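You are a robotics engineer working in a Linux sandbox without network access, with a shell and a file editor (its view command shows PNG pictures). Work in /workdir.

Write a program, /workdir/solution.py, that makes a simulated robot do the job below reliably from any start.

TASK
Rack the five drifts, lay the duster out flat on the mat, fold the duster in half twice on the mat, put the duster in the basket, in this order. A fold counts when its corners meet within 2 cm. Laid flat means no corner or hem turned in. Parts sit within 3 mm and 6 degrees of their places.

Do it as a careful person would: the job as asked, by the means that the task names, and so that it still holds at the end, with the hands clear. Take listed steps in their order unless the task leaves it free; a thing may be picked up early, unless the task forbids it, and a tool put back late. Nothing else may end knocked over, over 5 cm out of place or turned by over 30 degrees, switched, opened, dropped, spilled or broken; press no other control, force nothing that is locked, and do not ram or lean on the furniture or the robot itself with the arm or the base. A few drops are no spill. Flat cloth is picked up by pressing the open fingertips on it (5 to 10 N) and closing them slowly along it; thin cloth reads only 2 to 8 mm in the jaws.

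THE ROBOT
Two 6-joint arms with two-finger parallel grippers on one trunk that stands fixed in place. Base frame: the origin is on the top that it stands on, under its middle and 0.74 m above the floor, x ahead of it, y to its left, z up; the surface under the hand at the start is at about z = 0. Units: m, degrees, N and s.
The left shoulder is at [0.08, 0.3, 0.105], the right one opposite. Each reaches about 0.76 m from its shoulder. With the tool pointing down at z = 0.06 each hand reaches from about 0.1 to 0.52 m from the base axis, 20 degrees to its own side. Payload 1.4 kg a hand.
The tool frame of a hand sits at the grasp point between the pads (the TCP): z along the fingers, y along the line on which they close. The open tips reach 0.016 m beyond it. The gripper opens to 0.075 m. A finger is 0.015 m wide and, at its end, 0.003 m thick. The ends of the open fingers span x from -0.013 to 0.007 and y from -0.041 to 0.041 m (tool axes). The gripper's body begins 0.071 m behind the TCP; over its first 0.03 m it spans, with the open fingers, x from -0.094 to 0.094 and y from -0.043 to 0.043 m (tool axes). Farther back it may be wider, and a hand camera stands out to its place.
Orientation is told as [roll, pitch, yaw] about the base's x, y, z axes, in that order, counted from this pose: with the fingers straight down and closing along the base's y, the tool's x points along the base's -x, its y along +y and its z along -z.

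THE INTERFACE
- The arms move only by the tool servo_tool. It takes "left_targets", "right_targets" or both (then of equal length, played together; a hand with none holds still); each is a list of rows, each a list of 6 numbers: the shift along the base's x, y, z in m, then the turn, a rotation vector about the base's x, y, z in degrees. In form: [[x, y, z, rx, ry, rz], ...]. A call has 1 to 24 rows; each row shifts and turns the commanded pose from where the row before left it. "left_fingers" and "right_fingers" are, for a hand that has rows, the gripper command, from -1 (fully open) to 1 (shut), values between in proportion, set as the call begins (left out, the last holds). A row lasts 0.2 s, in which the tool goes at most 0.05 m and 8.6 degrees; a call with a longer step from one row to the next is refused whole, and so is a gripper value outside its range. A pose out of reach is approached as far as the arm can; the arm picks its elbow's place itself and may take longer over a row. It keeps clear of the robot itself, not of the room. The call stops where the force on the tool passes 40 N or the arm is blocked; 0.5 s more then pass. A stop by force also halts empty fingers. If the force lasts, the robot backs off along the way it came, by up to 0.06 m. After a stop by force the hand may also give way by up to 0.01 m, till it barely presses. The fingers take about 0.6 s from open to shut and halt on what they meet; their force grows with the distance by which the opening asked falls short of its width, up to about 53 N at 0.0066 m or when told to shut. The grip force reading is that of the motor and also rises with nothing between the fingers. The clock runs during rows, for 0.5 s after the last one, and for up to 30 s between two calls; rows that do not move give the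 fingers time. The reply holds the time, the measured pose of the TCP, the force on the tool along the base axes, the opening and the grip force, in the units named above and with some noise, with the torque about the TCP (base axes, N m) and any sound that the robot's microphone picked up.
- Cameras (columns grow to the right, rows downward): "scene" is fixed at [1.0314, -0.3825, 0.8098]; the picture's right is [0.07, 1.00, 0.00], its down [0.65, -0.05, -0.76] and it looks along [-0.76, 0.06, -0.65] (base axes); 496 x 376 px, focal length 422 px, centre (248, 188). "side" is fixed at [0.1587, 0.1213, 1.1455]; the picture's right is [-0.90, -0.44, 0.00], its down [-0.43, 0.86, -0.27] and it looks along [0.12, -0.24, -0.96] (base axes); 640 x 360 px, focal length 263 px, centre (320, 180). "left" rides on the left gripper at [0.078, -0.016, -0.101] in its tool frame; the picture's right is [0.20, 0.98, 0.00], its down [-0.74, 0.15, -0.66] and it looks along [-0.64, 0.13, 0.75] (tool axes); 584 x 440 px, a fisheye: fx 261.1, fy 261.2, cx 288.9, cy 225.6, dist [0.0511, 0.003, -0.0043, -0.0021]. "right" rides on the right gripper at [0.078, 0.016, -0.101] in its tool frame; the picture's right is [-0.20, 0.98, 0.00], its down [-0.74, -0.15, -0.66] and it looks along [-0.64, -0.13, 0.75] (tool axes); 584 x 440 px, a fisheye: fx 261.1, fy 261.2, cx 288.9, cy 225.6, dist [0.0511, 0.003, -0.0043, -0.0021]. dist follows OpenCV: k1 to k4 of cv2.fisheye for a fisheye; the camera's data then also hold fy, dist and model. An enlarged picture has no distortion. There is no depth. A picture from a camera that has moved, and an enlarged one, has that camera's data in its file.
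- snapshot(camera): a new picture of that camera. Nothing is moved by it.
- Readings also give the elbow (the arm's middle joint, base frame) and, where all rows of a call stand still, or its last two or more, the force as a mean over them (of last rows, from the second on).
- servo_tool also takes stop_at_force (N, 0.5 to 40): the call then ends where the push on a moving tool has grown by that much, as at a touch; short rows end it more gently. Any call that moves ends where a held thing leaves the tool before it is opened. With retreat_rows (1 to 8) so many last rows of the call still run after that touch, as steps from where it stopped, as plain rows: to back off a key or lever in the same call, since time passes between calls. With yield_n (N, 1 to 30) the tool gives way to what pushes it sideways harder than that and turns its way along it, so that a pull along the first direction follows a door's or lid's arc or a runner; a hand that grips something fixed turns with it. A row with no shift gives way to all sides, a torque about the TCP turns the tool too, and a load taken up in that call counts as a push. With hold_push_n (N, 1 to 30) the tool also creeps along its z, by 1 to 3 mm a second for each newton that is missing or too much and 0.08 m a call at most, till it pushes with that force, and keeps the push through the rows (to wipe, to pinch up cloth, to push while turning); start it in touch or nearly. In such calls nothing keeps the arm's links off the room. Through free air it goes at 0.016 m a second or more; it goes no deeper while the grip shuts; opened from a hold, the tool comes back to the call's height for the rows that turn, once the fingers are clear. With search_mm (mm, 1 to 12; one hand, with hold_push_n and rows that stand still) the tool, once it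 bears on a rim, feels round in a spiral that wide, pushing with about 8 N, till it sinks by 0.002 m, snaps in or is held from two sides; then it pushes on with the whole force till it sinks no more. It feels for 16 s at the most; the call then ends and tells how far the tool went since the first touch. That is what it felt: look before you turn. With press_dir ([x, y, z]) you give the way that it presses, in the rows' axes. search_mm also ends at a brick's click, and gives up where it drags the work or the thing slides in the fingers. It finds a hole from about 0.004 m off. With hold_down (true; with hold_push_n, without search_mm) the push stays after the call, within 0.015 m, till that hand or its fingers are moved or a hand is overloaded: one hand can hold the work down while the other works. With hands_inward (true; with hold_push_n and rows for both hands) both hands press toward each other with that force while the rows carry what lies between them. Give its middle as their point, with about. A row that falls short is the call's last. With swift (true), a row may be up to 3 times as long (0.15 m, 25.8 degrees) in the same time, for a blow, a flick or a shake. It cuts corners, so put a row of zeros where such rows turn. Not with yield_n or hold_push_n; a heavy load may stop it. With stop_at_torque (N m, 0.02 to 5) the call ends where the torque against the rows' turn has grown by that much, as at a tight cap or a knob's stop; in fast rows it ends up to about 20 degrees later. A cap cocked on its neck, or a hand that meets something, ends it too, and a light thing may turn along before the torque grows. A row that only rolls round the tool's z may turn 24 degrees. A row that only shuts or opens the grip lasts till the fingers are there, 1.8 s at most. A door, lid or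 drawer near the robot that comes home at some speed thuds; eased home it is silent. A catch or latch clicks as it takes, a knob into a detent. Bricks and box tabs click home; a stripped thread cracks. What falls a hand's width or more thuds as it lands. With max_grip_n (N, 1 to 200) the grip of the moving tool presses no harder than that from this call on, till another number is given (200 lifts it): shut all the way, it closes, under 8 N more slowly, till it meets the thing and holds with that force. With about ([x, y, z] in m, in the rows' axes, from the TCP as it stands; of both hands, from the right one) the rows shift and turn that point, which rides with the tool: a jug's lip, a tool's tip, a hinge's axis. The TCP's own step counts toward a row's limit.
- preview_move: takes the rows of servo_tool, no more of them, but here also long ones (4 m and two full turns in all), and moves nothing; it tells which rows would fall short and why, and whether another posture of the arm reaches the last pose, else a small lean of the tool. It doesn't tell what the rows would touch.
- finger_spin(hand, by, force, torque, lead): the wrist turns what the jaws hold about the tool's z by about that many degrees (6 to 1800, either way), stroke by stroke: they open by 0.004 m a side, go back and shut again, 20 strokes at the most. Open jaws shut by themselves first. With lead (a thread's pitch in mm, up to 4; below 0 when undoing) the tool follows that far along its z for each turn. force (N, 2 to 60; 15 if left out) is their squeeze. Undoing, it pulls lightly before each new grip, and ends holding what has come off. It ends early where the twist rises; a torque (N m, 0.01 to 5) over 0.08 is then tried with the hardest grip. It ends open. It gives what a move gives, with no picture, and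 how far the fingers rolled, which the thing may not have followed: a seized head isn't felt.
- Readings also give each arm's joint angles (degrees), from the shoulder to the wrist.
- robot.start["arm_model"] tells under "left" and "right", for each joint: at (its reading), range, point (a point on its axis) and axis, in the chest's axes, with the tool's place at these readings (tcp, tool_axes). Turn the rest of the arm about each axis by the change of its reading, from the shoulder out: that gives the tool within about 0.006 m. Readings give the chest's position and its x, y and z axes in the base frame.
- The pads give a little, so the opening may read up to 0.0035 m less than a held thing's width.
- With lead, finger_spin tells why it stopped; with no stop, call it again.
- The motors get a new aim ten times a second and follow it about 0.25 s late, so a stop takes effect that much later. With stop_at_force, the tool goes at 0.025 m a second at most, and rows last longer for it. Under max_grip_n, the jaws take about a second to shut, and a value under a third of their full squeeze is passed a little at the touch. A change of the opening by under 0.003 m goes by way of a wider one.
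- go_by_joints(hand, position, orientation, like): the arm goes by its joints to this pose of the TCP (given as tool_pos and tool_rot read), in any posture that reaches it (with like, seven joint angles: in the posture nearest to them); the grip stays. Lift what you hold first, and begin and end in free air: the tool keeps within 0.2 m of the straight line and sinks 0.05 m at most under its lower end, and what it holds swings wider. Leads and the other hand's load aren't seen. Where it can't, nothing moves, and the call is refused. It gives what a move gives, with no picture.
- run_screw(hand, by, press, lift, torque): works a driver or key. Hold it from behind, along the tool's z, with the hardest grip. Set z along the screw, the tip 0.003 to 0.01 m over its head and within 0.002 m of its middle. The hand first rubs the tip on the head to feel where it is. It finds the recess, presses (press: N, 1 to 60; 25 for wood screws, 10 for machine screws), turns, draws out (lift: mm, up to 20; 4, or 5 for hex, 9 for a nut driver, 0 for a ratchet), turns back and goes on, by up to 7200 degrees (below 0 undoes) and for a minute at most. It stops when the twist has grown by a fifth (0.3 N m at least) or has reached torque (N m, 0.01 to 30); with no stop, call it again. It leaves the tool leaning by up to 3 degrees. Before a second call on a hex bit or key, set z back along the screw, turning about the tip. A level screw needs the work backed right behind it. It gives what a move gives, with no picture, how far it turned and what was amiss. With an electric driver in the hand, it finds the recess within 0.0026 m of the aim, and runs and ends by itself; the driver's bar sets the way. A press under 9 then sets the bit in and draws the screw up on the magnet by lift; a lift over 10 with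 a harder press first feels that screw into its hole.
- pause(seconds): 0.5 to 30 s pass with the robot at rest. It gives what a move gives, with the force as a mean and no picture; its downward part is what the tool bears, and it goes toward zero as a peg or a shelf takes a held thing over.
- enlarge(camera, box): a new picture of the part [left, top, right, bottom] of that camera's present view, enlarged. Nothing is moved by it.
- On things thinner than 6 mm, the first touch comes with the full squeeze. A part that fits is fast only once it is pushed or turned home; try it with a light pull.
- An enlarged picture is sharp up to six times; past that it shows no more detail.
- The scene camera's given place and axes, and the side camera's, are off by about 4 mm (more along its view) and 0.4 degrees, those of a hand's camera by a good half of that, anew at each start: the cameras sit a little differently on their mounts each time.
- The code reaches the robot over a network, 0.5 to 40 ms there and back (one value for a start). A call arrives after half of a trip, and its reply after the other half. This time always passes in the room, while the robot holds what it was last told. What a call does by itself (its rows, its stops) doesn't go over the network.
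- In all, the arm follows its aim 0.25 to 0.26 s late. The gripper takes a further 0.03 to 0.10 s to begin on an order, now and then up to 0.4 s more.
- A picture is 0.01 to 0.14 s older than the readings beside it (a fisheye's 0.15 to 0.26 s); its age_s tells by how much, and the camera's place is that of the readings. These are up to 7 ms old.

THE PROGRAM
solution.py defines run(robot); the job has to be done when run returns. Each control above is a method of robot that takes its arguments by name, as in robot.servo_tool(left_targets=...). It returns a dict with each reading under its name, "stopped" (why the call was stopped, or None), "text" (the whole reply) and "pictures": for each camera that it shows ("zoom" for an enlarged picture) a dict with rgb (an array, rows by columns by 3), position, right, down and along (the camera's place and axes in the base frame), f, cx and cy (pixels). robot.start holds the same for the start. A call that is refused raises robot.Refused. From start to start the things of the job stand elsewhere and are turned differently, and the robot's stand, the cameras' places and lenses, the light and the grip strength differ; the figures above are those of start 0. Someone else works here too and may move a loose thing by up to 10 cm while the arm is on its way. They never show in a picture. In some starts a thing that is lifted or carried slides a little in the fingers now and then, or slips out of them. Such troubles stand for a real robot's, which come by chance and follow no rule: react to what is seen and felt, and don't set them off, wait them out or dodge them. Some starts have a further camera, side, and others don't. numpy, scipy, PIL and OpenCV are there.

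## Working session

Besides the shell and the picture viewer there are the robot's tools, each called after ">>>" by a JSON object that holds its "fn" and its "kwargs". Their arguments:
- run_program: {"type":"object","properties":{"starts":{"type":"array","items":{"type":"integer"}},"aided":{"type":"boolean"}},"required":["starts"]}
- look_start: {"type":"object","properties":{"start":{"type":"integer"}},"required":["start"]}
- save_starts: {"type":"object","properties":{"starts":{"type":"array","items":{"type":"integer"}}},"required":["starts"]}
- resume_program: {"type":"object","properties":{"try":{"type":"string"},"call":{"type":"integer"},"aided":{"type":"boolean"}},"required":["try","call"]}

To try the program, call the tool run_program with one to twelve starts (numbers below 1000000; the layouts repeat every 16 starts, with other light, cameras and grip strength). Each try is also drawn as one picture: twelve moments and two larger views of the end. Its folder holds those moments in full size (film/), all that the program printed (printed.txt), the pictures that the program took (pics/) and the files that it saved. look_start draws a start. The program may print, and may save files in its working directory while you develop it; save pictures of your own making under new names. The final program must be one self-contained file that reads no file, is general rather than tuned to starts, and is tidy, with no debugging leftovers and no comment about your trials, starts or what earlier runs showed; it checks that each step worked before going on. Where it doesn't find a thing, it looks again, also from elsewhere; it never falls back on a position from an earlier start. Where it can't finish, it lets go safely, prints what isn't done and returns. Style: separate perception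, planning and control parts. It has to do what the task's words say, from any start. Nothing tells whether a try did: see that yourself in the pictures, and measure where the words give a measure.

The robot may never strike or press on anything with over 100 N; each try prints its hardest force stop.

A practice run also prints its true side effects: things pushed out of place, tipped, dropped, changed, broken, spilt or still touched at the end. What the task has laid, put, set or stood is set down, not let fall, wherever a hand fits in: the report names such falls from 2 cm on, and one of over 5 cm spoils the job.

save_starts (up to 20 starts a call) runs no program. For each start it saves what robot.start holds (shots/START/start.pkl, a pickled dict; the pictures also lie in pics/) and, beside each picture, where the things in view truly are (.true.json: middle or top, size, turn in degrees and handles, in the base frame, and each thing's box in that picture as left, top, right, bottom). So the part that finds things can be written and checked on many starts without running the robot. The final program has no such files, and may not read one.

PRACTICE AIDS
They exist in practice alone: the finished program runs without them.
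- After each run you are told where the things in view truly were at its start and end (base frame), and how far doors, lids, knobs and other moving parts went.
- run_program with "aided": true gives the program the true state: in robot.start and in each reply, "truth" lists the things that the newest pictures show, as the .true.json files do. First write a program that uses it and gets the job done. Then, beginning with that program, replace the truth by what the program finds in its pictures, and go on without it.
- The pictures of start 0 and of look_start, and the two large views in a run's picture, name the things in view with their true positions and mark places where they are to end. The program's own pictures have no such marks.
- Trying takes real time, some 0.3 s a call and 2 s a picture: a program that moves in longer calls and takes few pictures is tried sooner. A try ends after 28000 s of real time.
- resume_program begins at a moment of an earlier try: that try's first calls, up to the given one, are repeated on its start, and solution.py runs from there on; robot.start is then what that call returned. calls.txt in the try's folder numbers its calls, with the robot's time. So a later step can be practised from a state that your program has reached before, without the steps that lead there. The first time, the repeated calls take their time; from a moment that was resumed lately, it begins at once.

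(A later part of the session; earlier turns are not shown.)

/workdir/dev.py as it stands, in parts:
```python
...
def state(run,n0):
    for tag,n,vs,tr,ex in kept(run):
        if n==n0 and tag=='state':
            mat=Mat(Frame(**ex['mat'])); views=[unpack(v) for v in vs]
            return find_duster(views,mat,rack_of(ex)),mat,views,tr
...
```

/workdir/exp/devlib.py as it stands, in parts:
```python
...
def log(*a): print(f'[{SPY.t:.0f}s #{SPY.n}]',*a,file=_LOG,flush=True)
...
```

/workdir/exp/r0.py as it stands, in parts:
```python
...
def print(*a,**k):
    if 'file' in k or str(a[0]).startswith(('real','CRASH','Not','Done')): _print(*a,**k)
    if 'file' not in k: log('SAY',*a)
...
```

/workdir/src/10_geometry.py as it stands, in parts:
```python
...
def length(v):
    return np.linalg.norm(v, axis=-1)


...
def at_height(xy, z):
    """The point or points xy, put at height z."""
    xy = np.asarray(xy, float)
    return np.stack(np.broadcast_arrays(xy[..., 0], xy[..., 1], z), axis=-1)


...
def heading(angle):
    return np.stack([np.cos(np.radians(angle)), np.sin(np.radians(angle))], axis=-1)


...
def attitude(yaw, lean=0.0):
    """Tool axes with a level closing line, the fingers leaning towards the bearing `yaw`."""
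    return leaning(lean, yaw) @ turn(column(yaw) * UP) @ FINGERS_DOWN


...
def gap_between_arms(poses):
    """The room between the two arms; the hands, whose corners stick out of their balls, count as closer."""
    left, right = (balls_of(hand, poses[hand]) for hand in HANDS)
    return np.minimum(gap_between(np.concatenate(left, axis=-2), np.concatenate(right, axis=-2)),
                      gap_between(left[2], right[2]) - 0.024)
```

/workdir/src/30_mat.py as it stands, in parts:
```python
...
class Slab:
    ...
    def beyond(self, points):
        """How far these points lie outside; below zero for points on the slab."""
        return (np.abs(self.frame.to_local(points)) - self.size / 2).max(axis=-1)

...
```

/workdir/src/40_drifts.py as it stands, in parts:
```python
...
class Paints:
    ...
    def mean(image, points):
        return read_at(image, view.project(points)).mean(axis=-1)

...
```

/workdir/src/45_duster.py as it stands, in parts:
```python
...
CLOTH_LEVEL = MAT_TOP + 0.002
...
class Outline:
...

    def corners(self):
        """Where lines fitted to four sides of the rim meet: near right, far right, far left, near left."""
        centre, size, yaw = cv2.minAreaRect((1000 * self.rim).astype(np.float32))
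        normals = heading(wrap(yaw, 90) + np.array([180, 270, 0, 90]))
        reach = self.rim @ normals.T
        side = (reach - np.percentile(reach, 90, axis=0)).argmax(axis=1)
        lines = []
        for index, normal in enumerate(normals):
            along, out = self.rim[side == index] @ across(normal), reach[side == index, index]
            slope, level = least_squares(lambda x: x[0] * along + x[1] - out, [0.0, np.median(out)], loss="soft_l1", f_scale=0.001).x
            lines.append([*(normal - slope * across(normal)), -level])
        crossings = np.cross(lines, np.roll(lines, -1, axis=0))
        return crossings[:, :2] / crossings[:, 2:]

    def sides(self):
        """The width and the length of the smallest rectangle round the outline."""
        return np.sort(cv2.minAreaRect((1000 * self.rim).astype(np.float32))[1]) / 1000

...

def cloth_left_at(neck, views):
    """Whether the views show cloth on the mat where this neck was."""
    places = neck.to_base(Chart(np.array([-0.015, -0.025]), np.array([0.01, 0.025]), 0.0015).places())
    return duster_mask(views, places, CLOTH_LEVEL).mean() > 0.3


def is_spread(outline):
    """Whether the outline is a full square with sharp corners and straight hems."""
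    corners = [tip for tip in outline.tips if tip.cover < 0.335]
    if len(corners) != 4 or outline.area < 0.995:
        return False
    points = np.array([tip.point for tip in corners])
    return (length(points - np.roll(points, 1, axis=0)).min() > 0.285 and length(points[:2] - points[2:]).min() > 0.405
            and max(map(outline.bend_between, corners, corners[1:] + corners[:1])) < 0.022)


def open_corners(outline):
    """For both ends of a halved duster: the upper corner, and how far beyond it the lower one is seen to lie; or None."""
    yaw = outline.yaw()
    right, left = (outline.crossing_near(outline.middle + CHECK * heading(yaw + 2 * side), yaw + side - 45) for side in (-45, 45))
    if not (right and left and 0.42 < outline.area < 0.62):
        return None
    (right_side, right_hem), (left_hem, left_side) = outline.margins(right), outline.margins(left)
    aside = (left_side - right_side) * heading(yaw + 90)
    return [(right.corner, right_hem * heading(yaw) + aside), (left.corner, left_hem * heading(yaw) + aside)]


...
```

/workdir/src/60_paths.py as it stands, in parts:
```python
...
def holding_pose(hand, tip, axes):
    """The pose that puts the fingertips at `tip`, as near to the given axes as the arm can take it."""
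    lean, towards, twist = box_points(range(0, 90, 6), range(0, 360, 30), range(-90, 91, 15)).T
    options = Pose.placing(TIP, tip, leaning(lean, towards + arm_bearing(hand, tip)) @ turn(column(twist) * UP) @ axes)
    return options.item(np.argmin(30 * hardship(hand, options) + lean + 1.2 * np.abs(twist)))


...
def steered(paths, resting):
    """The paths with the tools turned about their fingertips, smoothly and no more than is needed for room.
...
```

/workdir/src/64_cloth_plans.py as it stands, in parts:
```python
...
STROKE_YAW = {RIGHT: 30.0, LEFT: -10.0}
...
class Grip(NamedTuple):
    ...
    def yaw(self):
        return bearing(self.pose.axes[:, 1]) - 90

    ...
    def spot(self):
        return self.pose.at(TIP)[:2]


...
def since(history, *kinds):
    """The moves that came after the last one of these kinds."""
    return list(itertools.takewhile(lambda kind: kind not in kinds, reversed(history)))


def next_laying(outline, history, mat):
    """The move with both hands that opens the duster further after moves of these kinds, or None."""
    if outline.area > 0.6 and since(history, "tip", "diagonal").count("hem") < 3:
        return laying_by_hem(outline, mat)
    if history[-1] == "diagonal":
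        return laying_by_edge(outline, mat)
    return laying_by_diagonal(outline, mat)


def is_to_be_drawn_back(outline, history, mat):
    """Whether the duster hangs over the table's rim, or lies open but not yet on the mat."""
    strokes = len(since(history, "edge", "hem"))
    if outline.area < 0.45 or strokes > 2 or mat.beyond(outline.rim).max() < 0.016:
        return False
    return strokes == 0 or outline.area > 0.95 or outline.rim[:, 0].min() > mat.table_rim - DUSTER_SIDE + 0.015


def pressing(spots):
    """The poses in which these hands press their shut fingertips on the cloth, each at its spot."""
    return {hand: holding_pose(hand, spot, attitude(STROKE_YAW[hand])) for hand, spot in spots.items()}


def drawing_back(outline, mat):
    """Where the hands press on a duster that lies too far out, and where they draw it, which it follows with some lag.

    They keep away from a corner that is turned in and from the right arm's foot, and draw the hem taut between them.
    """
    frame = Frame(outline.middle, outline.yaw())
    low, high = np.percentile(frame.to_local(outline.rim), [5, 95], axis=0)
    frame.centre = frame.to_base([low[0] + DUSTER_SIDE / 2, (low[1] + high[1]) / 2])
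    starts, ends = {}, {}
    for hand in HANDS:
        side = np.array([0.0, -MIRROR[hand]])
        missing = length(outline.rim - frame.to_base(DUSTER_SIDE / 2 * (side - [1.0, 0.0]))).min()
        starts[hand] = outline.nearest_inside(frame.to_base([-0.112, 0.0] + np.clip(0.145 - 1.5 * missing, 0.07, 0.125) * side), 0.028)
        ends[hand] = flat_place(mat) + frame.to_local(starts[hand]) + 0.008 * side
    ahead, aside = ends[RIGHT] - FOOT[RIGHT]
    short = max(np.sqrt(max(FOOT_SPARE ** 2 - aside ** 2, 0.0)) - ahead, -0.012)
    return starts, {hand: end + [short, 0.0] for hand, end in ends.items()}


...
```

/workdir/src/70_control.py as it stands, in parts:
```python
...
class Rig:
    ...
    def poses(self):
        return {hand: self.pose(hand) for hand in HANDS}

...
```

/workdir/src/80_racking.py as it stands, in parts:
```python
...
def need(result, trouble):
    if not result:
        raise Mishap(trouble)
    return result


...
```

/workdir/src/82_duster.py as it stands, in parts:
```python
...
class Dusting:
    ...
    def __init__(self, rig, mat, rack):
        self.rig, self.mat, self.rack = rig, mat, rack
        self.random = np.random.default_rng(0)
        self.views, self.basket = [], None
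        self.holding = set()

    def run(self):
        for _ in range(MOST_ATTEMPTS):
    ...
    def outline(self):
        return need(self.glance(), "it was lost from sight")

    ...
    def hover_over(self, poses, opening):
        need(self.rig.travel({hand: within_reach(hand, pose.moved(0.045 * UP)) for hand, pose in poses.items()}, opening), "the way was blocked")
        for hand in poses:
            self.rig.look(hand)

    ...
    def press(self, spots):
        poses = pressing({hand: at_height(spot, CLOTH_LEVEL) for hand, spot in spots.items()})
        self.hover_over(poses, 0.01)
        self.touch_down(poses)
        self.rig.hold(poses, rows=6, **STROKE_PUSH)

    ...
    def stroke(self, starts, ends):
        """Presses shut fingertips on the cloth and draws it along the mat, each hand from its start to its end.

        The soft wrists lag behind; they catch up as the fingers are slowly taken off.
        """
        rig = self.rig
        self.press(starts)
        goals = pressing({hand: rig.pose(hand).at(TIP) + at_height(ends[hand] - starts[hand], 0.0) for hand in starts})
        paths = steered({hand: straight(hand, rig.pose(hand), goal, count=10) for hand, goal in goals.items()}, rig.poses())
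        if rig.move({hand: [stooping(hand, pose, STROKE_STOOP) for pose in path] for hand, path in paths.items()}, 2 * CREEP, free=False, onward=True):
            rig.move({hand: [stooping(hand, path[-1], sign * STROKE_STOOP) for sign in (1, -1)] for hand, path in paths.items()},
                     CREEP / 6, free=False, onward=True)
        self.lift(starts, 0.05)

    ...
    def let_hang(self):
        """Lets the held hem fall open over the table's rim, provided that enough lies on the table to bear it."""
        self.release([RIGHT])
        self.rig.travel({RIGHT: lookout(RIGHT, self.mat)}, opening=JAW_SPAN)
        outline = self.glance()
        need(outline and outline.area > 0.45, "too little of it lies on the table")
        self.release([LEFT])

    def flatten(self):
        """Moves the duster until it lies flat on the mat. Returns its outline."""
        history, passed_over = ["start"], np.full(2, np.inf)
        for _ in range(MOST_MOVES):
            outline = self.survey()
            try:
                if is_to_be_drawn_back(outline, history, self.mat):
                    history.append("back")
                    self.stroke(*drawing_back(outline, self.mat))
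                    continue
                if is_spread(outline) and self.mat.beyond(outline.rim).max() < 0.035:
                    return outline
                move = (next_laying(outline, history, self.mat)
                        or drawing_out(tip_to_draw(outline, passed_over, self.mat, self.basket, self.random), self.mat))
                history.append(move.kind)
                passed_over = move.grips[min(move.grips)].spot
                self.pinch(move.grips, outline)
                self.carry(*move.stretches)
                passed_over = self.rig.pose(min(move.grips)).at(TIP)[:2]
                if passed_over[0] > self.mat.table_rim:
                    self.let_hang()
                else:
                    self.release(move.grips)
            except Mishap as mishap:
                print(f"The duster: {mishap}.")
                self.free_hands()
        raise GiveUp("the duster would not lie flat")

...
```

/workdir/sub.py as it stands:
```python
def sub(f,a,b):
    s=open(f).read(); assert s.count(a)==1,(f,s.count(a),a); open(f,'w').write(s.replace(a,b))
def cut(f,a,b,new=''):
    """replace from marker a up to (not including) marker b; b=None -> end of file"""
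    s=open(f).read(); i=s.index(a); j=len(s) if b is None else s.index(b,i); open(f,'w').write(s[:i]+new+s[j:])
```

```bash
cd /workdir && cat dev.py seq.py show sub.py
```

```text
"""offline helpers"""
import glob,pickle,sys,json,time
for _f in sorted(glob.glob('/workdir/src/*.py')): exec(compile(open(_f).read(),_f,'exec'))
np.set_printoptions(suppress=True,linewidth=200,precision=4)
def shots(run):
    out=[]
    with open(f'/workdir/runs/{run}/shots.pkl','rb') as f:
        while True:
            try: tag,cam,pic,st=pickle.load(f)
            except EOFError: break
            pic['rgb']=cv2.imdecode(pic['rgb'],1); out.append((tag,cam,pic,st))
    return out
def pose_of(st,h): return Pose(np.array(st[h+'_tool_pos']),Rotation.from_euler('xyz',st[h+'_tool_rot'],degrees=True).as_matrix()@FINGERS_DOWN)
def view_of(pic,st):
    v=View(pic)
    for h in HANDS: v.hide(arm_parts(h,pose_of(st,h),st[h+"_grip_width"],False))
    return v
def tile(ims,cols,out='/workdir/my/m.png',w=None,labels=None):
    ims=[np.ascontiguousarray(np.clip(i,0,255).astype(np.uint8)) for i in ims]
    ims=[np.dstack([i]*3) if i.ndim==2 else i for i in ims]
    if w: ims=[cv2.resize(i,(w,i.shape[0]*w//i.shape[1]),interpolation=cv2.INTER_AREA) for i in ims]
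    if labels:
        for i,l in zip(ims,labels): cv2.putText(i,str(l),(2,11),0,0.4,(0,0,0),2); cv2.putText(i,str(l),(2,11),0,0.4,(255,255,255),1)
    H=max(i.shape[0] for i in ims);W=max(i.shape[1] for i in ims)
    ims=[np.pad(i,((0,H-i.shape[0]),(0,W-i.shape[1]),(0,0))) for i in ims]
    while len(ims)%cols: ims.append(ims[0]*0)
    cv2.imwrite(out,np.vstack([np.hstack(ims[i:i+cols]) for i in range(0,len(ims),cols)])[:,:,::-1])
def true(st,name): return next(t for t in st['truth'] if t['name'].startswith(name))
def kept(run):
    out=[]
    with open(f'/workdir/runs/{run}/views.pkl','rb') as f:
        while True:
            try: tag,n,vs,truth,extra=pickle.load(f)
            except EOFError: break
            out.append((tag,n,vs,truth,extra))
    return out
def unpack(d):
    v=View.__new__(View); v.__dict__.update(d); v.rgb=cv2.imdecode(d['rgb'],1).astype(np.float32); v.clear=cv2.imdecode(d['clear'],0); return v
def top(v,chart,z=0.004):
    rgb,sh=v.look_up(at_height(chart.places(),z)); return rgb*(0.45+0.55*sh[...,None])
def states(run,which=(0,),w=230,tag_='state',cell=0.0015):
    ims=[];lab=[]
    for tag,n,vs,truth,ex in kept(run):
        if tag!=tag_: continue
        c=ex['mat']['centre']; ch=Chart(c-[0.17,0.27],c+[0.28,0.3],cell)
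        for k in which:
            im=np.ascontiguousarray(top(unpack(vs[k]),ch))
            for i,p in enumerate(truth.get('duster',{}).get('own_corners',[])): cv2.putText(im,str(i),tuple((ch.pixel(p)+[-6,6]).astype(int).tolist()),0,0.6,(0,160,255),2)
            ims.append(im); lab.append(f'{run[9:]} #{n} {truth.get("duster",{}).get("lies_open","")}')
    return ims,lab
def pic(path):
    d=json.load(open(path[:-4]+'.json')); d['rgb']=cv2.imread(path)[:,:,::-1]; return View(d)
NAMES=['red','purple','blue','green','orange']
def rack_of(ex): return Rack(Frame(**ex['rack']))
def true_drifts(tr,rack):
    r0=np.array(tr['mat']['top'][:2])+[-0.005,-0.335]
    return [(Drift(i,at_height(rack.frame.to_base(np.array(tr[n+' bearing drift']['centre'][:2])-r0),tr[n+' bearing drift']['centre'][2]),UP),tr[n+' bearing drift']['tilt']) for i,n in enumerate(NAMES)]
def raws(run,k=0,tag_='state'):
    R=[(unpack(vs[k]).rgb,f'{run[9:]} #{n} {tr.get("duster",{}).get("lies_open","")}') for tag,n,vs,tr,ex in kept(run) if tag==tag_ and len(vs)>k]
    return [r[0] for r in R],[r[1] for r in R]
def state(run,n0):
    for tag,n,vs,tr,ex in kept(run):
        if n==n0 and tag=='state':
            mat=Mat(Frame(**ex['mat'])); views=[unpack(v) for v in vs]
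            return find_duster(views,mat,rack_of(ex)),mat,views,tr
def replay(move,mat,verbose=True):
    now={h:lookout(h,mat) for h in HANDS}; now.update({h:g.pose.moved(0.03*UP) for h,g in move.grips.items()})
    for stations in move.stretches:
        paths={h:straight(h,now[h],*(s[h] for s in stations),count=2+6//len(stations)) for h in stations[0]}
        paths=steered(paths,now)
        for i in range(len(paths[RIGHT])):
            now={**now,**{h:p[i] for h,p in paths.items()}}
            if verbose: print(' '.join(f'{h[0]} {now[h].at(TIP).round(2)} {joint_angles(h,now[h]).round().astype(int)} b{gap_to_body(h,now[h]):.3f}' for h in paths),f'gap {gap_between_arms(now):.3f}')
        if verbose: print()
def story(run):
    """top views of the states, labelled with the move that led to each"""
    import re
    ev=[(int(m[1]),(m[3] or 's')[0]+('!' if m[4]=='False' else '')) for m in re.finditer(r'#(\d+)\] (MOVED (\w+) (\w+)|STROKED)',open(f'/workdir/runs/{run}/log.txt').read())]
    ims,lab=states(run); out=[]
    for l in lab:
        n=int(l.split('#')[1].split()[0]); b=[k for m,k in ev if m<n]; out.append(l+' '+(b[-1].upper() if b else ''))
    return ims,out
def film(run,cols=4,w=420,k=0):
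    R=[(unpack(vs[min(k,len(vs)-1)]).rgb,f'{run[9:]} #{n} {tag}') for tag,n,vs,tr,ex in kept(run)]
    tile([r[0] for r in R],cols,w=w,labels=[r[1] for r in R])
def cached():
    for run,n,chart,bits,shape,ex,tr,b in pickle.load(open('/tmp/states.pkl','rb')):
        mask=np.unpackbits(bits)[:shape[0]*shape[1]].reshape(shape).astype(bool)
        yield run,n,Outline(chart,mask,[]),Mat(Frame(**ex['mat'])),tr,Basket(Frame(np.array(b['centre'][:2]),b['yaw']))
def worst(move,mat):
    now={h:lookout(h,mat) for h in HANDS}; now.update({h:g.pose.moved(0.03*UP) for h,g in move.grips.items()}); out=[]
    for stations in move.stretches:
        paths=steered({h:straight(h,now[h],*(s[h] for s in stations),count=2+6//len(stations)) for h in stations[0]},now)
        c=timed({h:joint_angles(h,Pose.stacked([now[h]]+p)) for h,p in paths.items()},0.14); P={h:tool_pose(h,a) for h,a in c.items()}
        out.append((min(gap_to_body(h,p).min() for h,p in P.items()),min(joint_room(h,p).min() for h,p in P.items()),gap_between_arms({**now,**P}).min()))
        now={**now,**{h:p[-1] for h,p in paths.items()}}
    return np.array(out)
def stories(run,starts,low=0.0,per=12,cols=6,w=260,skip=0):
    I=[];L=[]
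    for s in starts:
        ims,lab=story(f'{run}_start{s}')
        sel=[(i,l[:-1]+'b' if l[-1]=='S' else l) for k,(i,l) in enumerate(zip(ims,lab)) if (float(l.split()[2])>low or l[-1] in 'DE') and not (k+1<len(lab) and lab[k+1].split()[-1]==l.split()[-1] and l.split()[-1] in 'EH' and float(lab[k+1].split()[2])>0.5)][skip:skip+per]
        pad=-len(sel)%cols
        I+=[i for i,l in sel]+[sel[0][0]*0]*pad; L+=[l for i,l in sel]+['']*pad
    tile(I,cols,w=w,labels=L)
import re,glob,sys
for r in sorted(glob.glob(f'/workdir/runs/{sys.argv[1]}_*')):
    out=[]
    for l in open(r+'/log.txt'):
        if m:=re.search(r'MOVED (\w+)',l): out.append({'tip':'K','diagonal':'D','edge':'E','rim':'R','hem':'S'}.get(m[1],m[1]))
        elif m:=re.search(r'area .* open ([\d.]+)',l): out.append(str(round(100*float(m[1]))))
        elif m:=re.search(r'SAY The duster: (.*)\.',l): out.append('<'+m[1][:22]+'>')
        elif 'STROKED' in l: out.append('b')
        elif 'SPREAD True' in l: out.append('*')
        elif m:=re.search(r'PHASE (\w+)',l): out.append('['+m[1]+']')
        elif m:=re.search(r'\[(\d+)s.*RACKED',l): out.append('t'+m[1])
    print(r[-7:],' '.join(out))
#!/bin/bash
cd /workdir; r=$(ls runs | tail -1); echo $r; cut -c1-170 runs/$r/log.txt | grep -v -e "'name'" -e " press " -e " drag " -e " down " -e "SAY real"; python3 - <<F
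from dev import *
film('$r',cols=${1:-4},w=${2:-380})
F
def sub(f,a,b):
    s=open(f).read(); assert s.count(a)==1,(f,s.count(a),a); open(f,'w').write(s.replace(a,b))
def cut(f,a,b,new=''):
    """replace from marker a up to (not including) marker b; b=None -> end of file"""
    s=open(f).read(); i=s.index(a); j=len(s) if b is None else s.index(b,i); open(f,'w').write(s[:i]+new+s[j:])
```

```bash
cd /workdir && cat src/10_geometry.py | sed -n 1,239p
```

```text
"""Racks five bearing drifts, lays a duster flat, folds it twice and puts it in a basket.

The parts of this file, in order: geometry, perception, planning, control and the job itself.
Lengths are in metres and angles in degrees; places are in the robot's base frame.
"""
import copy
import itertools
import re
from dataclasses import dataclass
from typing import NamedTuple

import cv2
import numpy as np
from scipy import ndimage
from scipy.optimize import least_squares
from scipy.spatial.transform import Rotation

# ======================================================================================
# Geometry
# ======================================================================================

LEFT, RIGHT = HANDS = ("left", "right")
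OTHER = {LEFT: RIGHT, RIGHT: LEFT}
UP = np.array([0.0, 0.0, 1.0])
FINGERS_DOWN = np.diag([-1.0, 1.0, -1.0])

FOOT = {LEFT: np.array([0.06, 0.3]), RIGHT: np.array([0.06, -0.3])}
MIRROR = {LEFT: -1.0, RIGHT: 1.0}
SHOULDER_OUT, SHOULDER_UP = 0.02, 0.105
UPPER_ARM, FOREARM, WRIST_LINK = 0.264, 0.2523, 0.074
FOREARM_CRANK = np.radians(13.77)
WRIST_IN_TOOL = np.array([-0.044, 0.0, -0.1663])
JOINT_LOW = np.array([-148.0, -88.0, 33.0, -88.0, 2.0, -118.0])
JOINT_HIGH = np.array([173.0, 118.0, 175.0, 88.0, 178.0, 118.0])
JAW_SPAN = 0.075
TIP = np.array([-0.002, 0.0, 0.016])


def unit(v):
    v = np.asarray(v, float)
    return v / np.maximum(np.linalg.norm(v, axis=-1, keepdims=True), 1e-12)


def length(v):
    return np.linalg.norm(v, axis=-1)


def dot(a, b):
    return np.sum(a * b, axis=-1)


def column(values):
    return np.asarray(values, float)[..., None]


def at_height(xy, z):
    """The point or points xy, put at height z."""
    xy = np.asarray(xy, float)
    return np.stack(np.broadcast_arrays(xy[..., 0], xy[..., 1], z), axis=-1)


def bearing(v):
    return np.degrees(np.arctan2(np.asarray(v)[..., 1], np.asarray(v)[..., 0]))


def heading(angle):
    return np.stack([np.cos(np.radians(angle)), np.sin(np.radians(angle))], axis=-1)


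def across(v):
    """The level vector or vectors v, turned a quarter turn to the left."""
    return np.stack([-v[..., 1], v[..., 0]], axis=-1)


def wrap(angle, period=360.0):
    return (angle + period / 2) % period - period / 2


def turn(rotvec):
    """The rotation matrix for a rotation vector, or for each of many."""
    rotvec = np.asarray(rotvec, float)
    return Rotation.from_rotvec(rotvec.reshape(-1, 3), degrees=True).as_matrix().reshape(rotvec.shape + (3,))


def turn_between(start, end):
    return Rotation.from_matrix(end @ np.swapaxes(start, -1, -2)).as_rotvec(degrees=True)


def leaning(lean, towards):
    """The turn that swings downward fingers by `lean` towards the bearing `towards`."""
    return turn(column(lean) * at_height(-across(heading(towards)), 0.0))


def attitude(yaw, lean=0.0):
    """Tool axes with a level closing line, the fingers leaning towards the bearing `yaw`."""
    return leaning(lean, yaw) @ turn(column(yaw) * UP) @ FINGERS_DOWN


def arm_bearing(hand, point):
    return bearing(np.asarray(point)[..., :2] - FOOT[hand])


class Pose(NamedTuple):
    """A tool's place and its axes as columns; both may be stacks of many."""
    position: np.ndarray
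    axes: np.ndarray

    @classmethod
    def placing(cls, local, point, axes):
        """The pose with these axes that puts the point `local` of the tool at `point`."""
        return cls(point - axes @ local, axes)

    @classmethod
    def stacked(cls, poses):
        return cls(*map(np.array, zip(*poses)))

    def item(self, index):
        return Pose(self.position[index], self.axes[index])

    def at(self, local):
        return self.position + self.axes @ local

    def to_local(self, points):
        return (points - self.position) @ self.axes

    def moved(self, shift):
        return Pose(self.position + shift, self.axes)

    def changed(self, step):
        """The pose after a step: a shift, then a rotation vector."""
        return Pose(self.position + step[..., :3], turn(step[..., 3:]) @ self.axes)

    def step_to(self, other):
        return np.concatenate([other.position - self.position, turn_between(self.axes, other.axes)], axis=-1)


@dataclass
class Frame:
    """A place and a turn on the table."""
    centre: np.ndarray
    yaw: float

    def to_base(self, local):
        local = np.asarray(local, float)
        axis = heading(self.yaw)
        return self.centre + local[..., :1] * axis + local[..., 1:2] * across(axis)

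    def to_local(self, points):
        axis = heading(self.yaw)
        return (np.asarray(points)[..., :2] - self.centre) @ np.stack([axis, across(axis)], axis=1)

    def corners(self, size):
        """The corners of a rectangle of this size, anticlockwise."""
        return self.to_base(np.array([[-1, -1], [1, -1], [1, 1], [-1, 1]]) * np.asarray(size) / 2)


def joint_angles(hand, pose):
    """The six joint angles for a tool pose; the elbow is straight where the arm is too short."""
    wrist, fingers = pose.at(WRIST_IN_TOOL), pose.axes[..., 2]
    out = at_height(unit(wrist[..., :2] - FOOT[hand]), 0.0)
    pitch = np.arctan2(dot(fingers, out), fingers[..., 2]) % (2 * np.pi)
    side = np.arcsin(np.clip(dot(fingers[..., :2], across(out)), -1, 1))
    r = length(wrist[..., :2] - FOOT[hand]) - SHOULDER_OUT - WRIST_LINK * np.sin(pitch)
    h = wrist[..., 2] - SHOULDER_UP - WRIST_LINK * np.cos(pitch)
    bend = np.arccos(np.clip((r * r + h * h - UPPER_ARM ** 2 - FOREARM ** 2) / (2 * UPPER_ARM * FOREARM), -1, 1))
    shoulder = np.arctan2(r, h) - np.arctan2(FOREARM * np.sin(bend), UPPER_ARM + FOREARM * np.cos(bend))
    elbow = bend + FOREARM_CRANK
    unrolled = column(np.cos(pitch)) * out - column(np.sin(pitch)) * UP
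    roll = np.arctan2(-dot(unrolled, pose.axes[..., 1]), dot(unrolled, pose.axes[..., 0]))
    sign = MIRROR[hand]
    angles = (sign * np.radians(bearing(out)), shoulder, elbow, pitch - shoulder - elbow,
              np.pi / 2 - sign * side, sign * roll)
    return np.degrees(np.stack(angles, axis=-1))


def arm_shape(hand, angles):
    """For six joint angles: the shoulder, the elbow and two points of the wrist, and the tool's pose."""
    sign = MIRROR[hand]
    out = at_height(heading(sign * np.asarray(angles)[..., 0]), 0.0)
    _, shoulder, elbow, nod, side, roll = column(np.moveaxis(np.radians(angles), -1, 0))
    pitch, side = shoulder + elbow + nod, sign * (np.pi / 2 - side)
    points = [at_height(FOOT[hand], SHOULDER_UP) + SHOULDER_OUT * out]
    for link, slope in ((UPPER_ARM, shoulder), (FOREARM, shoulder + elbow - FOREARM_CRANK), (WRIST_LINK, pitch)):
        points.append(points[-1] + link * (np.sin(slope) * out + np.cos(slope) * UP))
    z = np.cos(side) * unit(points[3] - points[2]) + np.sin(side) * at_height(across(out), 0.0)
    unrolled = np.cos(pitch) * out - np.sin(pitch) * UP
    x = np.cos(roll) * unrolled + np.sin(sign * roll) * np.cross(z, unrolled)
    return points, Pose.placing(WRIST_IN_TOOL, points[3], np.stack([x, np.cross(z, x), z], axis=-1))


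def tool_pose(hand, angles):
    return arm_shape(hand, angles)[1]


def jacobian(hand, angles):
    """The tool's step for a degree of each joint, as columns."""
    return 100 * tool_pose(hand, angles).step_to(tool_pose(hand, angles + 0.01 * np.eye(6))).T


def joint_room(hand, pose):
    """How far the joint nearest to its end is from it; below zero for a pose out of reach."""
    angles = joint_angles(hand, pose)
    return np.minimum(angles - JOINT_LOW, JOINT_HIGH - angles).min(axis=-1)


HAND_BALLS = np.array([[0.09, 0.0, -0.116, 0.042], [0.03, 0.0, -0.145, 0.02], [-0.044, 0.0, -0.14, 0.04],
                       *([x, y, -0.085, 0.032] for x in (-0.074, -0.02) for y in (-0.03, 0.03)),
                       [-0.03, 0.0, -0.035, 0.03], [0.0, 0.0, 0.0, 0.02]])
ARM_RADIUS, FOOT_RADIUS = 0.037, 0.058
TRUNK_BALLS = np.array([[0.0, 0.0, 0.02, 0.055], *([0.0, 0.0, z, 0.035] for z in np.arange(0.08, 0.6, 0.05))])


def balls_of(hand, pose):
    """Balls (x, y, z, radius) that cover the foot with the upper arm, the forearm with the wrist, and the hand."""
    points = arm_shape(hand, joint_angles(hand, pose))[0]
    points = [np.broadcast_to(at_height(FOOT[hand], 0.02), points[0].shape)] + points
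    links = [np.linspace(a, b, count, axis=-2) for a, b, count in zip(points, points[1:], (3, 8, 6, 2))]
    upper, lower = (np.insert(np.concatenate(links[i:i + 2], axis=-2), 3, ARM_RADIUS, axis=-1) for i in (0, 2))
    upper[..., :4, 3] = FOOT_RADIUS
    gripper = np.stack([np.insert(pose.at(ball[:3]), 3, ball[3], axis=-1) for ball in HAND_BALLS], axis=-2)
    return upper, lower, gripper


def gap_between(balls, others):
    a, b = balls[..., :, None, :], others[..., None, :, :]
    return (length(a[..., :3] - b[..., :3]) - a[..., 3] - b[..., 3]).min(axis=(-1, -2))


def gap_to_body(hand, pose):
    """The room between a hand and its own upper arm, or between the arm and the trunk."""
    upper, lower, gripper = balls_of(hand, pose)
    return np.minimum(gap_between(upper, gripper), gap_between(np.concatenate([lower, gripper], axis=-2), TRUNK_BALLS))


def gap_between_arms(poses):
    """The room between the two arms; the hands, whose corners stick out of their balls, count as closer."""
    left, right = (balls_of(hand, poses[hand]) for hand in HANDS)
    return np.minimum(gap_between(np.concatenate(left, axis=-2), np.concatenate(right, axis=-2)),
                      gap_between(left[2], right[2]) - 0.024)
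```

```bash
cd /workdir && python3 seq.py 055
```

```text
tart106 [flatten] 23 K 49 D 42 K 43 K 28 K 38 D 38 E 52 <too little of it lies > 35 K 31 K 42 D 49 E 51 <too little of it lies > 36 K 40 D 43 E 76 66 b 96 b 96 b 97 S 69
tart107 [flatten] 21 K 27 K 33 K 53 D 45 E 63 59 <the way was blocked> 59 <the way was blocked> 59 <the way was blocked> 59 K 59 K 47 D 47 E 64 63 b 89 S 64 59 b 100 b 100 b 100 [fold] fold 53 51 b 49 b 49 b 48 [fold_again] 34 26 27 [stow] [done]
tart108 [flatten] 18 K 30 K 48 D 45 E 33 <too little of it lies > 28 K 40 D 47 E 51 <too little of it lies > 32 K 49 D 47 E 49 <too little of it lies > 36 K 48 K 37 D 46 E 67 66 b 82 S 68 63 b 99 b
tart109 [flatten] 21 K 33 K 25 K 40 D 50 K 30 D 30 K 40 D 31 K 32 K 34 D 44 E 55 53 b 83 b 92 S 66 62 b 95 b 98 b
tart110 [flatten] 19 K 36 K 37 D 45 E 60 57 <the way was blocked> 57 <the way was blocked> 57 <the way was blocked> 57 K 42 D 53 E <the move was cut short> 42 K 59 <the way was blocked> 59 <the way was blocked> 59 K 51 D 47 E 68 67 b 78 <the way was blocked>
tart111 [flatten] 20 K 33 K 34 D 50 E 53 <too little of it lies > 28 K 32 K 47 D 47 E 55 51 b 95 S 50 <too little of it lies > 37 K 47 D 47 E 74 72 b 96 b 98 b 97 [fold] fold 50 49 [fold_again] 34 25 26 [stow] [done]
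tart112 [flatten] 20 K 27 K 40 D 50 E 33 <too little of it lies > 26 K 32 K 49 D 46 E 73 71 b 92 b 91 S 81 75 b 95 S 81 74 b 95 b 93 S 80 74 b 94 b
tart113 [flatten] 23 K 37 K 47 D 45 E 78 78 b 99 b 99 b 99 S 76 71 b 100 b 99 b 99 S 76 71 b 98 b 100 b 100 S 78 72 b 100 b
tart114 [flatten] 20 K 35 K 43 D 47 E 66 63 b 81 S 63 57 b 99 b 99 b 100 S 78 71 b 100 b 100 S 79 73 b 100 b 100 b 100 D 42 E 64
tart115 [flatten] 19 K 36 K 41 K 24 K 36 D 32 K 39 D 51 E 58 55 b 57 <the way was blocked> 57 <the way was blocked> 57 K 44 D 45 E 60 58 <the way was blocked> 58 <the way was blocked> 58 <the way was blocked> 58 K
tart116 [flatten] 25 K 24 K 12 K 29 K 33 D 32 K 48 D 44 E 50 <too little of it lies > 30 K 45 D 50 E 38 <too little of it lies > 30 K 38 D 49 E 65 63 b 76 b 83 S 59 53 b
tart117 [flatten] 20 K 37 K 47 D 50 E 67 61 b 84 S 69 63 b 100 b 100 S 78 71 b 99 b 100 S 76 70 b 90 D 46 E 68 67 b 89 S <the fingers missed it> 82 b
```

```bash
cd /workdir && for r in 050_start102 053_start102 054_start102 055_start111; do echo == $r; grep -e TRUE -e GATHER -e PHASE -e "  shut" -e " right \[" -e " left \[" runs/$r/log.txt | tail -22 | cut -c1-170; done
```

```text
== 050_start102
[541s #8] STATE TRUE [[0.445, -0.101, 0.004], [0.127, -0.115, 0.004], [0.144, -0.428, 0.009], [0.459, -0.415, 0.002]] 1.0 0.01
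[541s #10] PHASE fold  open 1.0
[562s #25]   shut {'left': (0.0026, 7.6), 'right': (0.0022, 34.4)}
[575s #34] STATE TRUE [[0.422, -0.106, 0.009], [0.422, -0.107, 0.004], [0.417, -0.426, 0.004], [0.418, -0.422, 0.011]] 0.49 0.022
[579s #40] STATE TRUE [[0.419, -0.103, 0.009], [0.42, -0.106, 0.004], [0.416, -0.423, 0.004], [0.417, -0.418, 0.012]] 0.5 0.023
[579s #40] PHASE fold_again 01:6 23:9 open 0.5
[587s #43] GATHER [405.9, -126.5]
[599s #52]   shut {'right': (0.0031, 35.3)}
[601s #57] STATE TRUE [[0.403, -0.156, 0.069], [0.419, -0.105, 0.004], [0.416, -0.422, 0.004], [0.432, -0.389, 0.004]] 0.48 0.076
[620s #70]   shut {'right': (0.0033, 55.1)}
[622s #75] STATE TRUE [[0.402, -0.158, 0.083], [0.402, -0.16, 0.075], [0.431, -0.399, 0.005], [0.441, -0.371, 0.003]] 0.41 0.083
[631s #81] STATE TRUE [[0.261, -0.348, 0.152], [0.258, -0.347, 0.145], [0.42, -0.255, 0.012], [0.391, -0.285, 0.004]] 0.33 0.152
[640s #90] STATE TRUE [[0.428, -0.266, 0.036], [0.424, -0.267, 0.029], [0.42, -0.253, 0.012], [0.391, -0.285, 0.004]] 0.24 0.048
[640s #92]  right [ 0.403 -0.266  0.017] w 0.0031 F [-5.6, 3.5, -0.4] g 55.2
[640s #92]  left [ 0.341 -0.166  0.021] w 0.0026 F [0.4, -0.4, -0.9] g 8.9
[650s #99] STATE TRUE [[0.431, -0.255, 0.02], [0.434, -0.244, 0.006], [0.419, -0.239, 0.008], [0.391, -0.285, 0.004]] 0.25 0.042
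[670s #114] STATE TRUE [[0.434, -0.251, 0.013], [0.436, -0.24, 0.003], [0.42, -0.238, 0.005], [0.391, -0.285, 0.004]] 0.26 0.041
== 053_start102
[579s #7] STATE TRUE [[0.419, -0.103, 0.009], [0.42, -0.106, 0.004], [0.416, -0.423, 0.004], [0.417, -0.418, 0.012]] 0.5 0.024
[579s #9] PHASE fold_again 01:6 23:9 open 0.5
[599s #23]   shut {'right': (0.0024, 54.5)}
[599s #23] GATHER [406.6, -128.3] [405.5, -121.9]
[599s #23]  right [ 0.407 -0.121  0.023] w 0.0024 F [-0.9, -1.3, -2.5] g 54.5
[599s #24]  TRUE [[0.414, -0.11, 0.04], [0.409, -0.115, 0.021], [0.418, -0.419, 0.004], [0.419, -0.414, 0.009]] 0.48 0.051
[608s #30] STATE TRUE [[0.248, -0.342, 0.161], [0.243, -0.336, 0.14], [0.429, -0.291, 0.008], [0.416, -0.301, 0.004]] 0.34 0.166
[617s #39] STATE TRUE [[0.417, -0.292, 0.031], [0.407, -0.286, 0.012], [0.429, -0.291, 0.009], [0.416, -0.302, 0.004]] 0.26 0.05
[617s #41]  right [ 0.404 -0.291  0.019] w 0.0024 F [-3.5, -0.5, 0.5] g 55.1
[617s #41]  left [ 0.344 -0.192  0.034] w 0.0026 F [-2.7, 3.8, -0.1] g 8.3
[621s #47] STATE TRUE [[0.418, -0.291, 0.031], [0.407, -0.285, 0.012], [0.429, -0.291, 0.009], [0.416, -0.302, 0.004]] 0.26 0.047
[621s #49]  right [ 0.404 -0.291  0.019] w 0.0024 F [-3.0, -0.1, -0.7] g 54.4
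[621s #49]  left [ 0.337 -0.18   0.088] w 0.0218 F [0.9, 0.7, -2.5] g 0.2
[631s #56] STATE TRUE [[0.422, -0.297, 0.031], [0.407, -0.295, 0.007], [0.429, -0.291, 0.009], [0.416, -0.302, 0.004]] 0.26 0.034
[651s #71] STATE TRUE [[0.424, -0.296, 0.01], [0.404, -0.299, 0.008], [0.429, -0.291, 0.009], [0.416, -0.302, 0.004]] 0.26 0.023
== 054_start102
[608s #7] STATE TRUE [[0.248, -0.342, 0.161], [0.243, -0.336, 0.14], [0.429, -0.291, 0.008], [0.416, -0.301, 0.004]] 0.34 0.166
[619s #12]  right [ 0.408 -0.291  0.019] w 0.0024 F [-4.2, 2.0, 0.5] g 55.5
[619s #13] peek TRUE [[0.426, -0.298, 0.025], [0.417, -0.292, 0.006], [0.43, -0.288, 0.004], [0.416, -0.302, 0.004]] 0.25 0.046
[636s #22] STATE TRUE [[0.431, -0.3, 0.023], [0.415, -0.297, 0.007], [0.43, -0.29, 0.008], [0.416, -0.302, 0.004]] 0.26 0.039
[656s #37] STATE TRUE [[0.436, -0.303, 0.009], [0.415, -0.308, 0.004], [0.431, -0.29, 0.007], [0.416, -0.302, 0.004]] 0.27 0.025
[656s #39] PHASE stow 01:22 02:14 03:21 12:24 13:6 23:19 open 0.27
[680s #53]   shut {'right': (0.0024, 55.2)}
[680s #53] GATHER [254.4, -220.3] [254.3, -218.6]
[680s #53]  right [ 0.254 -0.221  0.043] w 0.0024 F [-0.7, 1.0, -1.4] g 55.2
[680s #54]  TRUE [[0.43, -0.295, 0.006], [0.411, -0.303, 0.004], [0.425, -0.283, 0.004], [0.412, -0.298, 0.004]] 0.22 0.068
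[710s #67] STATE TRUE [[0.184, 0.116, 0.022], [0.185, 0.117, 0.011], [0.2, 0.116, 0.008], [0.189, 0.133, 0.005]] 0.25 0.044
[717s #75] STATE TRUE [[0.184, 0.116, 0.022], [0.185, 0.117, 0.011], [0.2, 0.116, 0.008], [0.189, 0.133, 0.005]] 0.25 0.044
== 055_start111
[792s #547] PHASE fold  open 0.97
[810s #562]   shut {'left': (0.0023, 51.3), 'right': (0.002, 50.8)}
[823s #571] STATE TRUE [[0.361, -0.427, 0.006], [0.381, -0.432, 0.017], [0.399, -0.117, 0.009], [0.4, -0.121, 0.009]] 0.5 0.025
[827s #577] STATE TRUE [[0.354, -0.414, 0.006], [0.372, -0.42, 0.017], [0.393, -0.106, 0.01], [0.394, -0.109, 0.011]] 0.49 0.028
[827s #577] PHASE fold_again 01:22 23:3 open 0.49
[851s #591]   shut {'right': (0.0026, 51.0)}
[851s #591] GATHER [368.7, -126.0] [364.4, -125.8]
[851s #591]  right [ 0.364 -0.128  0.024] w 0.0026 F [-0.4, -0.4, -2.9] g 51.0
[851s #592]  TRUE [[0.358, -0.408, 0.006], [0.378, -0.414, 0.016], [0.376, -0.124, 0.04], [0.384, -0.118, 0.034]] 0.45 0.05
[860s #598] STATE TRUE [[0.388, -0.258, 0.024], [0.412, -0.258, 0.016], [0.23, -0.334, 0.161], [0.235, -0.339, 0.156]] 0.34 0.171
[869s #604] peek TRUE [[0.382, -0.265, 0.015], [0.405, -0.259, 0.01], [0.394, -0.258, 0.035], [0.401, -0.259, 0.028]] 0.24 0.046
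[869s #604]  right [ 0.379 -0.258  0.017] w 0.0026 F [-0.7, 1.1, -1.5] g 51.0
[869s #604]  left [ 0.322 -0.15   0.032] w 0.002 F [1.4, -3.9, -0.8] g 51.3
[881s #613] STATE TRUE [[0.384, -0.267, 0.016], [0.407, -0.263, 0.01], [0.403, -0.253, 0.035], [0.415, -0.26, 0.028]] 0.25 0.04
[901s #628] STATE TRUE [[0.388, -0.274, 0.009], [0.413, -0.269, 0.004], [0.414, -0.26, 0.02], [0.422, -0.267, 0.018]] 0.26 0.024
[901s #630] PHASE stow 01:26 02:32 03:36 12:18 13:17 23:11 open 0.26
[927s #646]   shut {'right': (0.0041, 50.9)}
[927s #646] GATHER [228.0, -188.7] [228.3, -189.8]
[927s #646]  right [ 0.242 -0.178  0.03 ] w 0.0041 F [0.0, 0.2, -1.7] g 50.9
[927s #647]  TRUE [[0.389, -0.264, 0.016], [0.403, -0.257, 0.01], [0.405, -0.245, 0.026], [0.412, -0.254, 0.025]] 0.21 0.06
[948s #659] BASKET TRUE [[0.206, 0.131, 0.007], [0.214, 0.127, 0.007], [0.224, 0.116, 0.019], [0.211, 0.117, 0.017]] 0.26 0.033
[950s #661] PHASE done 01:9 02:26 03:18 12:19 13:14 23:13 open 0.26
```

```bash
cd /workdir && cp -r src /tmp/src_056 && python3 - <<'E'
from sub import *
f='src/45_duster.py'
cut(f,'    def corners(self):','    def sides(self):','''    def corners(self):
        """The rim's outermost points along the diagonals of the check, in their order."""
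        return self.rim[np.argmax(self.rim @ heading(self.yaw() + np.arange(45, 360, 90)).T, axis=0)]

''')
cut(f,'def cloth_left_at','def open_corners','''def is_spread(outline):
    """Whether the outline is the full square, with no corner or hem missing."""
    corners = outline.corners()
    return (outline.area > 1.015 and length(corners - np.roll(corners, 1, axis=0)).min() > 0.3
            and length(corners[:2] - corners[2:]).min() > 0.43)


''')
f='src/64_cloth_plans.py'
sub(f,'''    if outline.area > 0.6 and since(history, "tip", "diagonal").count("hem") < 3:''','''    if history[-1] == "fold" or outline.area > 0.6 and since(history, "tip", "diagonal", "fold").count("hem") < 3:''')
cut(f,'def pressing(spots)','def drawing_back','''def pressing(spots, resting):
    """The poses in which these hands press their shut fingertips on the cloth, each at its spot."""
    paths = steered({hand: [holding_pose(hand, spot, attitude(STROKE_YAW[hand]))] for hand, spot in spots.items()}, resting)
    return {hand: path[0] for hand, path in paths.items()}


''')
f='src/82_duster.py'
sub(f,'''        need(outline and outline.area > 0.45, "too little of it lies on the table")''','''        need(outline and outline.area * np.mean(outline.cells[:, 0] < self.mat.table_rim - 0.12) > 0.11, "too little of it lies on the table")''')
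sub(f,'''for hand, spot in spots.items()})
        self.hover_over(poses, 0.01)''','''for hand, spot in spots.items()}, self.rig.poses())
        self.hover_over(poses, 0.01)''')
sub(f,'''- starts[hand], 0.0) for hand in starts})''','''- starts[hand], 0.0) for hand in starts}, rig.poses())''')
sub(f,'''        self.holding = set()

''','''        self.holding, self.history = set(), ["start"]

''')
sub(f,'''history, passed_over = ["start"], np.full(2, np.inf)''','''history, passed_over = self.history, np.full(2, np.inf)''')
sub(f,'''            try:
                if is_to_be_drawn_back(outline, history, self.mat):
                    history.append("back")
                    self.stroke(*drawing_back(outline, self.mat))
                    continue
                if is_spread(outline) and self.mat.beyond(outline.rim).max() < 0.035:
                    return outline
''','''            if is_spread(outline) and self.mat.beyond(outline.rim).max() < 0.016 + 0.007 * history[-3:].count("back"):
                return outline
            try:
                if is_to_be_drawn_back(outline, history, self.mat):
                    history.append("back")
                    self.stroke(*drawing_back(outline, self.mat))
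                    continue
''')
E
grep -n "blocked" runs/055_*/log.txt | awk -F'[ :]' '{print $1,$4}' | head -20
python3 - <<'E'
from dev import *
import re
for run in ('055_start107','055_start110','055_start115'):
    L=open(f'runs/{run}/log.txt').read()
    ns=[int(m[1]) for m in re.finditer(r'#(\d+)\]   area',L)]
    bl=sorted({max(n for n in ns if n<=int(m[1])) for m in re.finditer(r'#(\d+)\] SAY The duster: the way',L)})[::3]
    for n in bl:
        o,mat,views,tr=state(run,n)
        s,e=drawing_back(o,mat)
        P=pressing({h:at_height(p,CLOTH_LEVEL) for h,p in s.items()},{})
        Q={h:holding_pose(h,at_height(p,CLOTH_LEVEL),attitude(STROKE_YAW[h])) for h,p in s.items()}
        print(run,n,s,gap_between_arms(Q).round(3),gap_between_arms(P).round(3),{h:np.degrees(np.arccos(-p.axes[2,2])).round() for h,p in P.items()})
E
```

```text
runs/055_start107/log.txt #349]
runs/055_start107/log.txt #357]
runs/055_start107/log.txt #365]
runs/055_start110/log.txt #301]
runs/055_start110/log.txt #309]
runs/055_start110/log.txt #317]
runs/055_start110/log.txt #411]
runs/055_start110/log.txt #419]
runs/055_start110/log.txt #522]
runs/055_start115/log.txt #387]
runs/055_start115/log.txt #395]
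runs/055_start115/log.txt #479]
runs/055_start115/log.txt #487]
runs/055_start115/log.txt #495]
055_start107 346 {'left': array([ 0.295 , -0.2402]), 'right': array([ 0.2845, -0.3902])} 0.014 0.038 {'left': np.float64(35.0), 'right': np.float64(5.0)}
055_start110 298 {'left': array([ 0.252 , -0.1857]), 'right': array([ 0.27  , -0.3417])} -0.014 0.037 {'left': np.float64(23.0), 'right': np.float64(10.0)}
055_start110 408 {'left': array([ 0.2295, -0.2307]), 'right': array([ 0.246 , -0.3732])} -0.015 0.037 {'left': np.float64(29.0), 'right': np.float64(10.0)}
055_start115 384 {'left': array([ 0.277 , -0.2455]), 'right': array([ 0.2725, -0.3985])} 0.017 0.038 {'left': np.float64(35.0), 'right': np.float64(4.0)}
055_start115 484 {'left': array([ 0.289 , -0.2155]), 'right': array([ 0.2815, -0.3745])} 0.011 0.038 {'left': np.float64(30.0), 'right': np.float64(6.0)}
```

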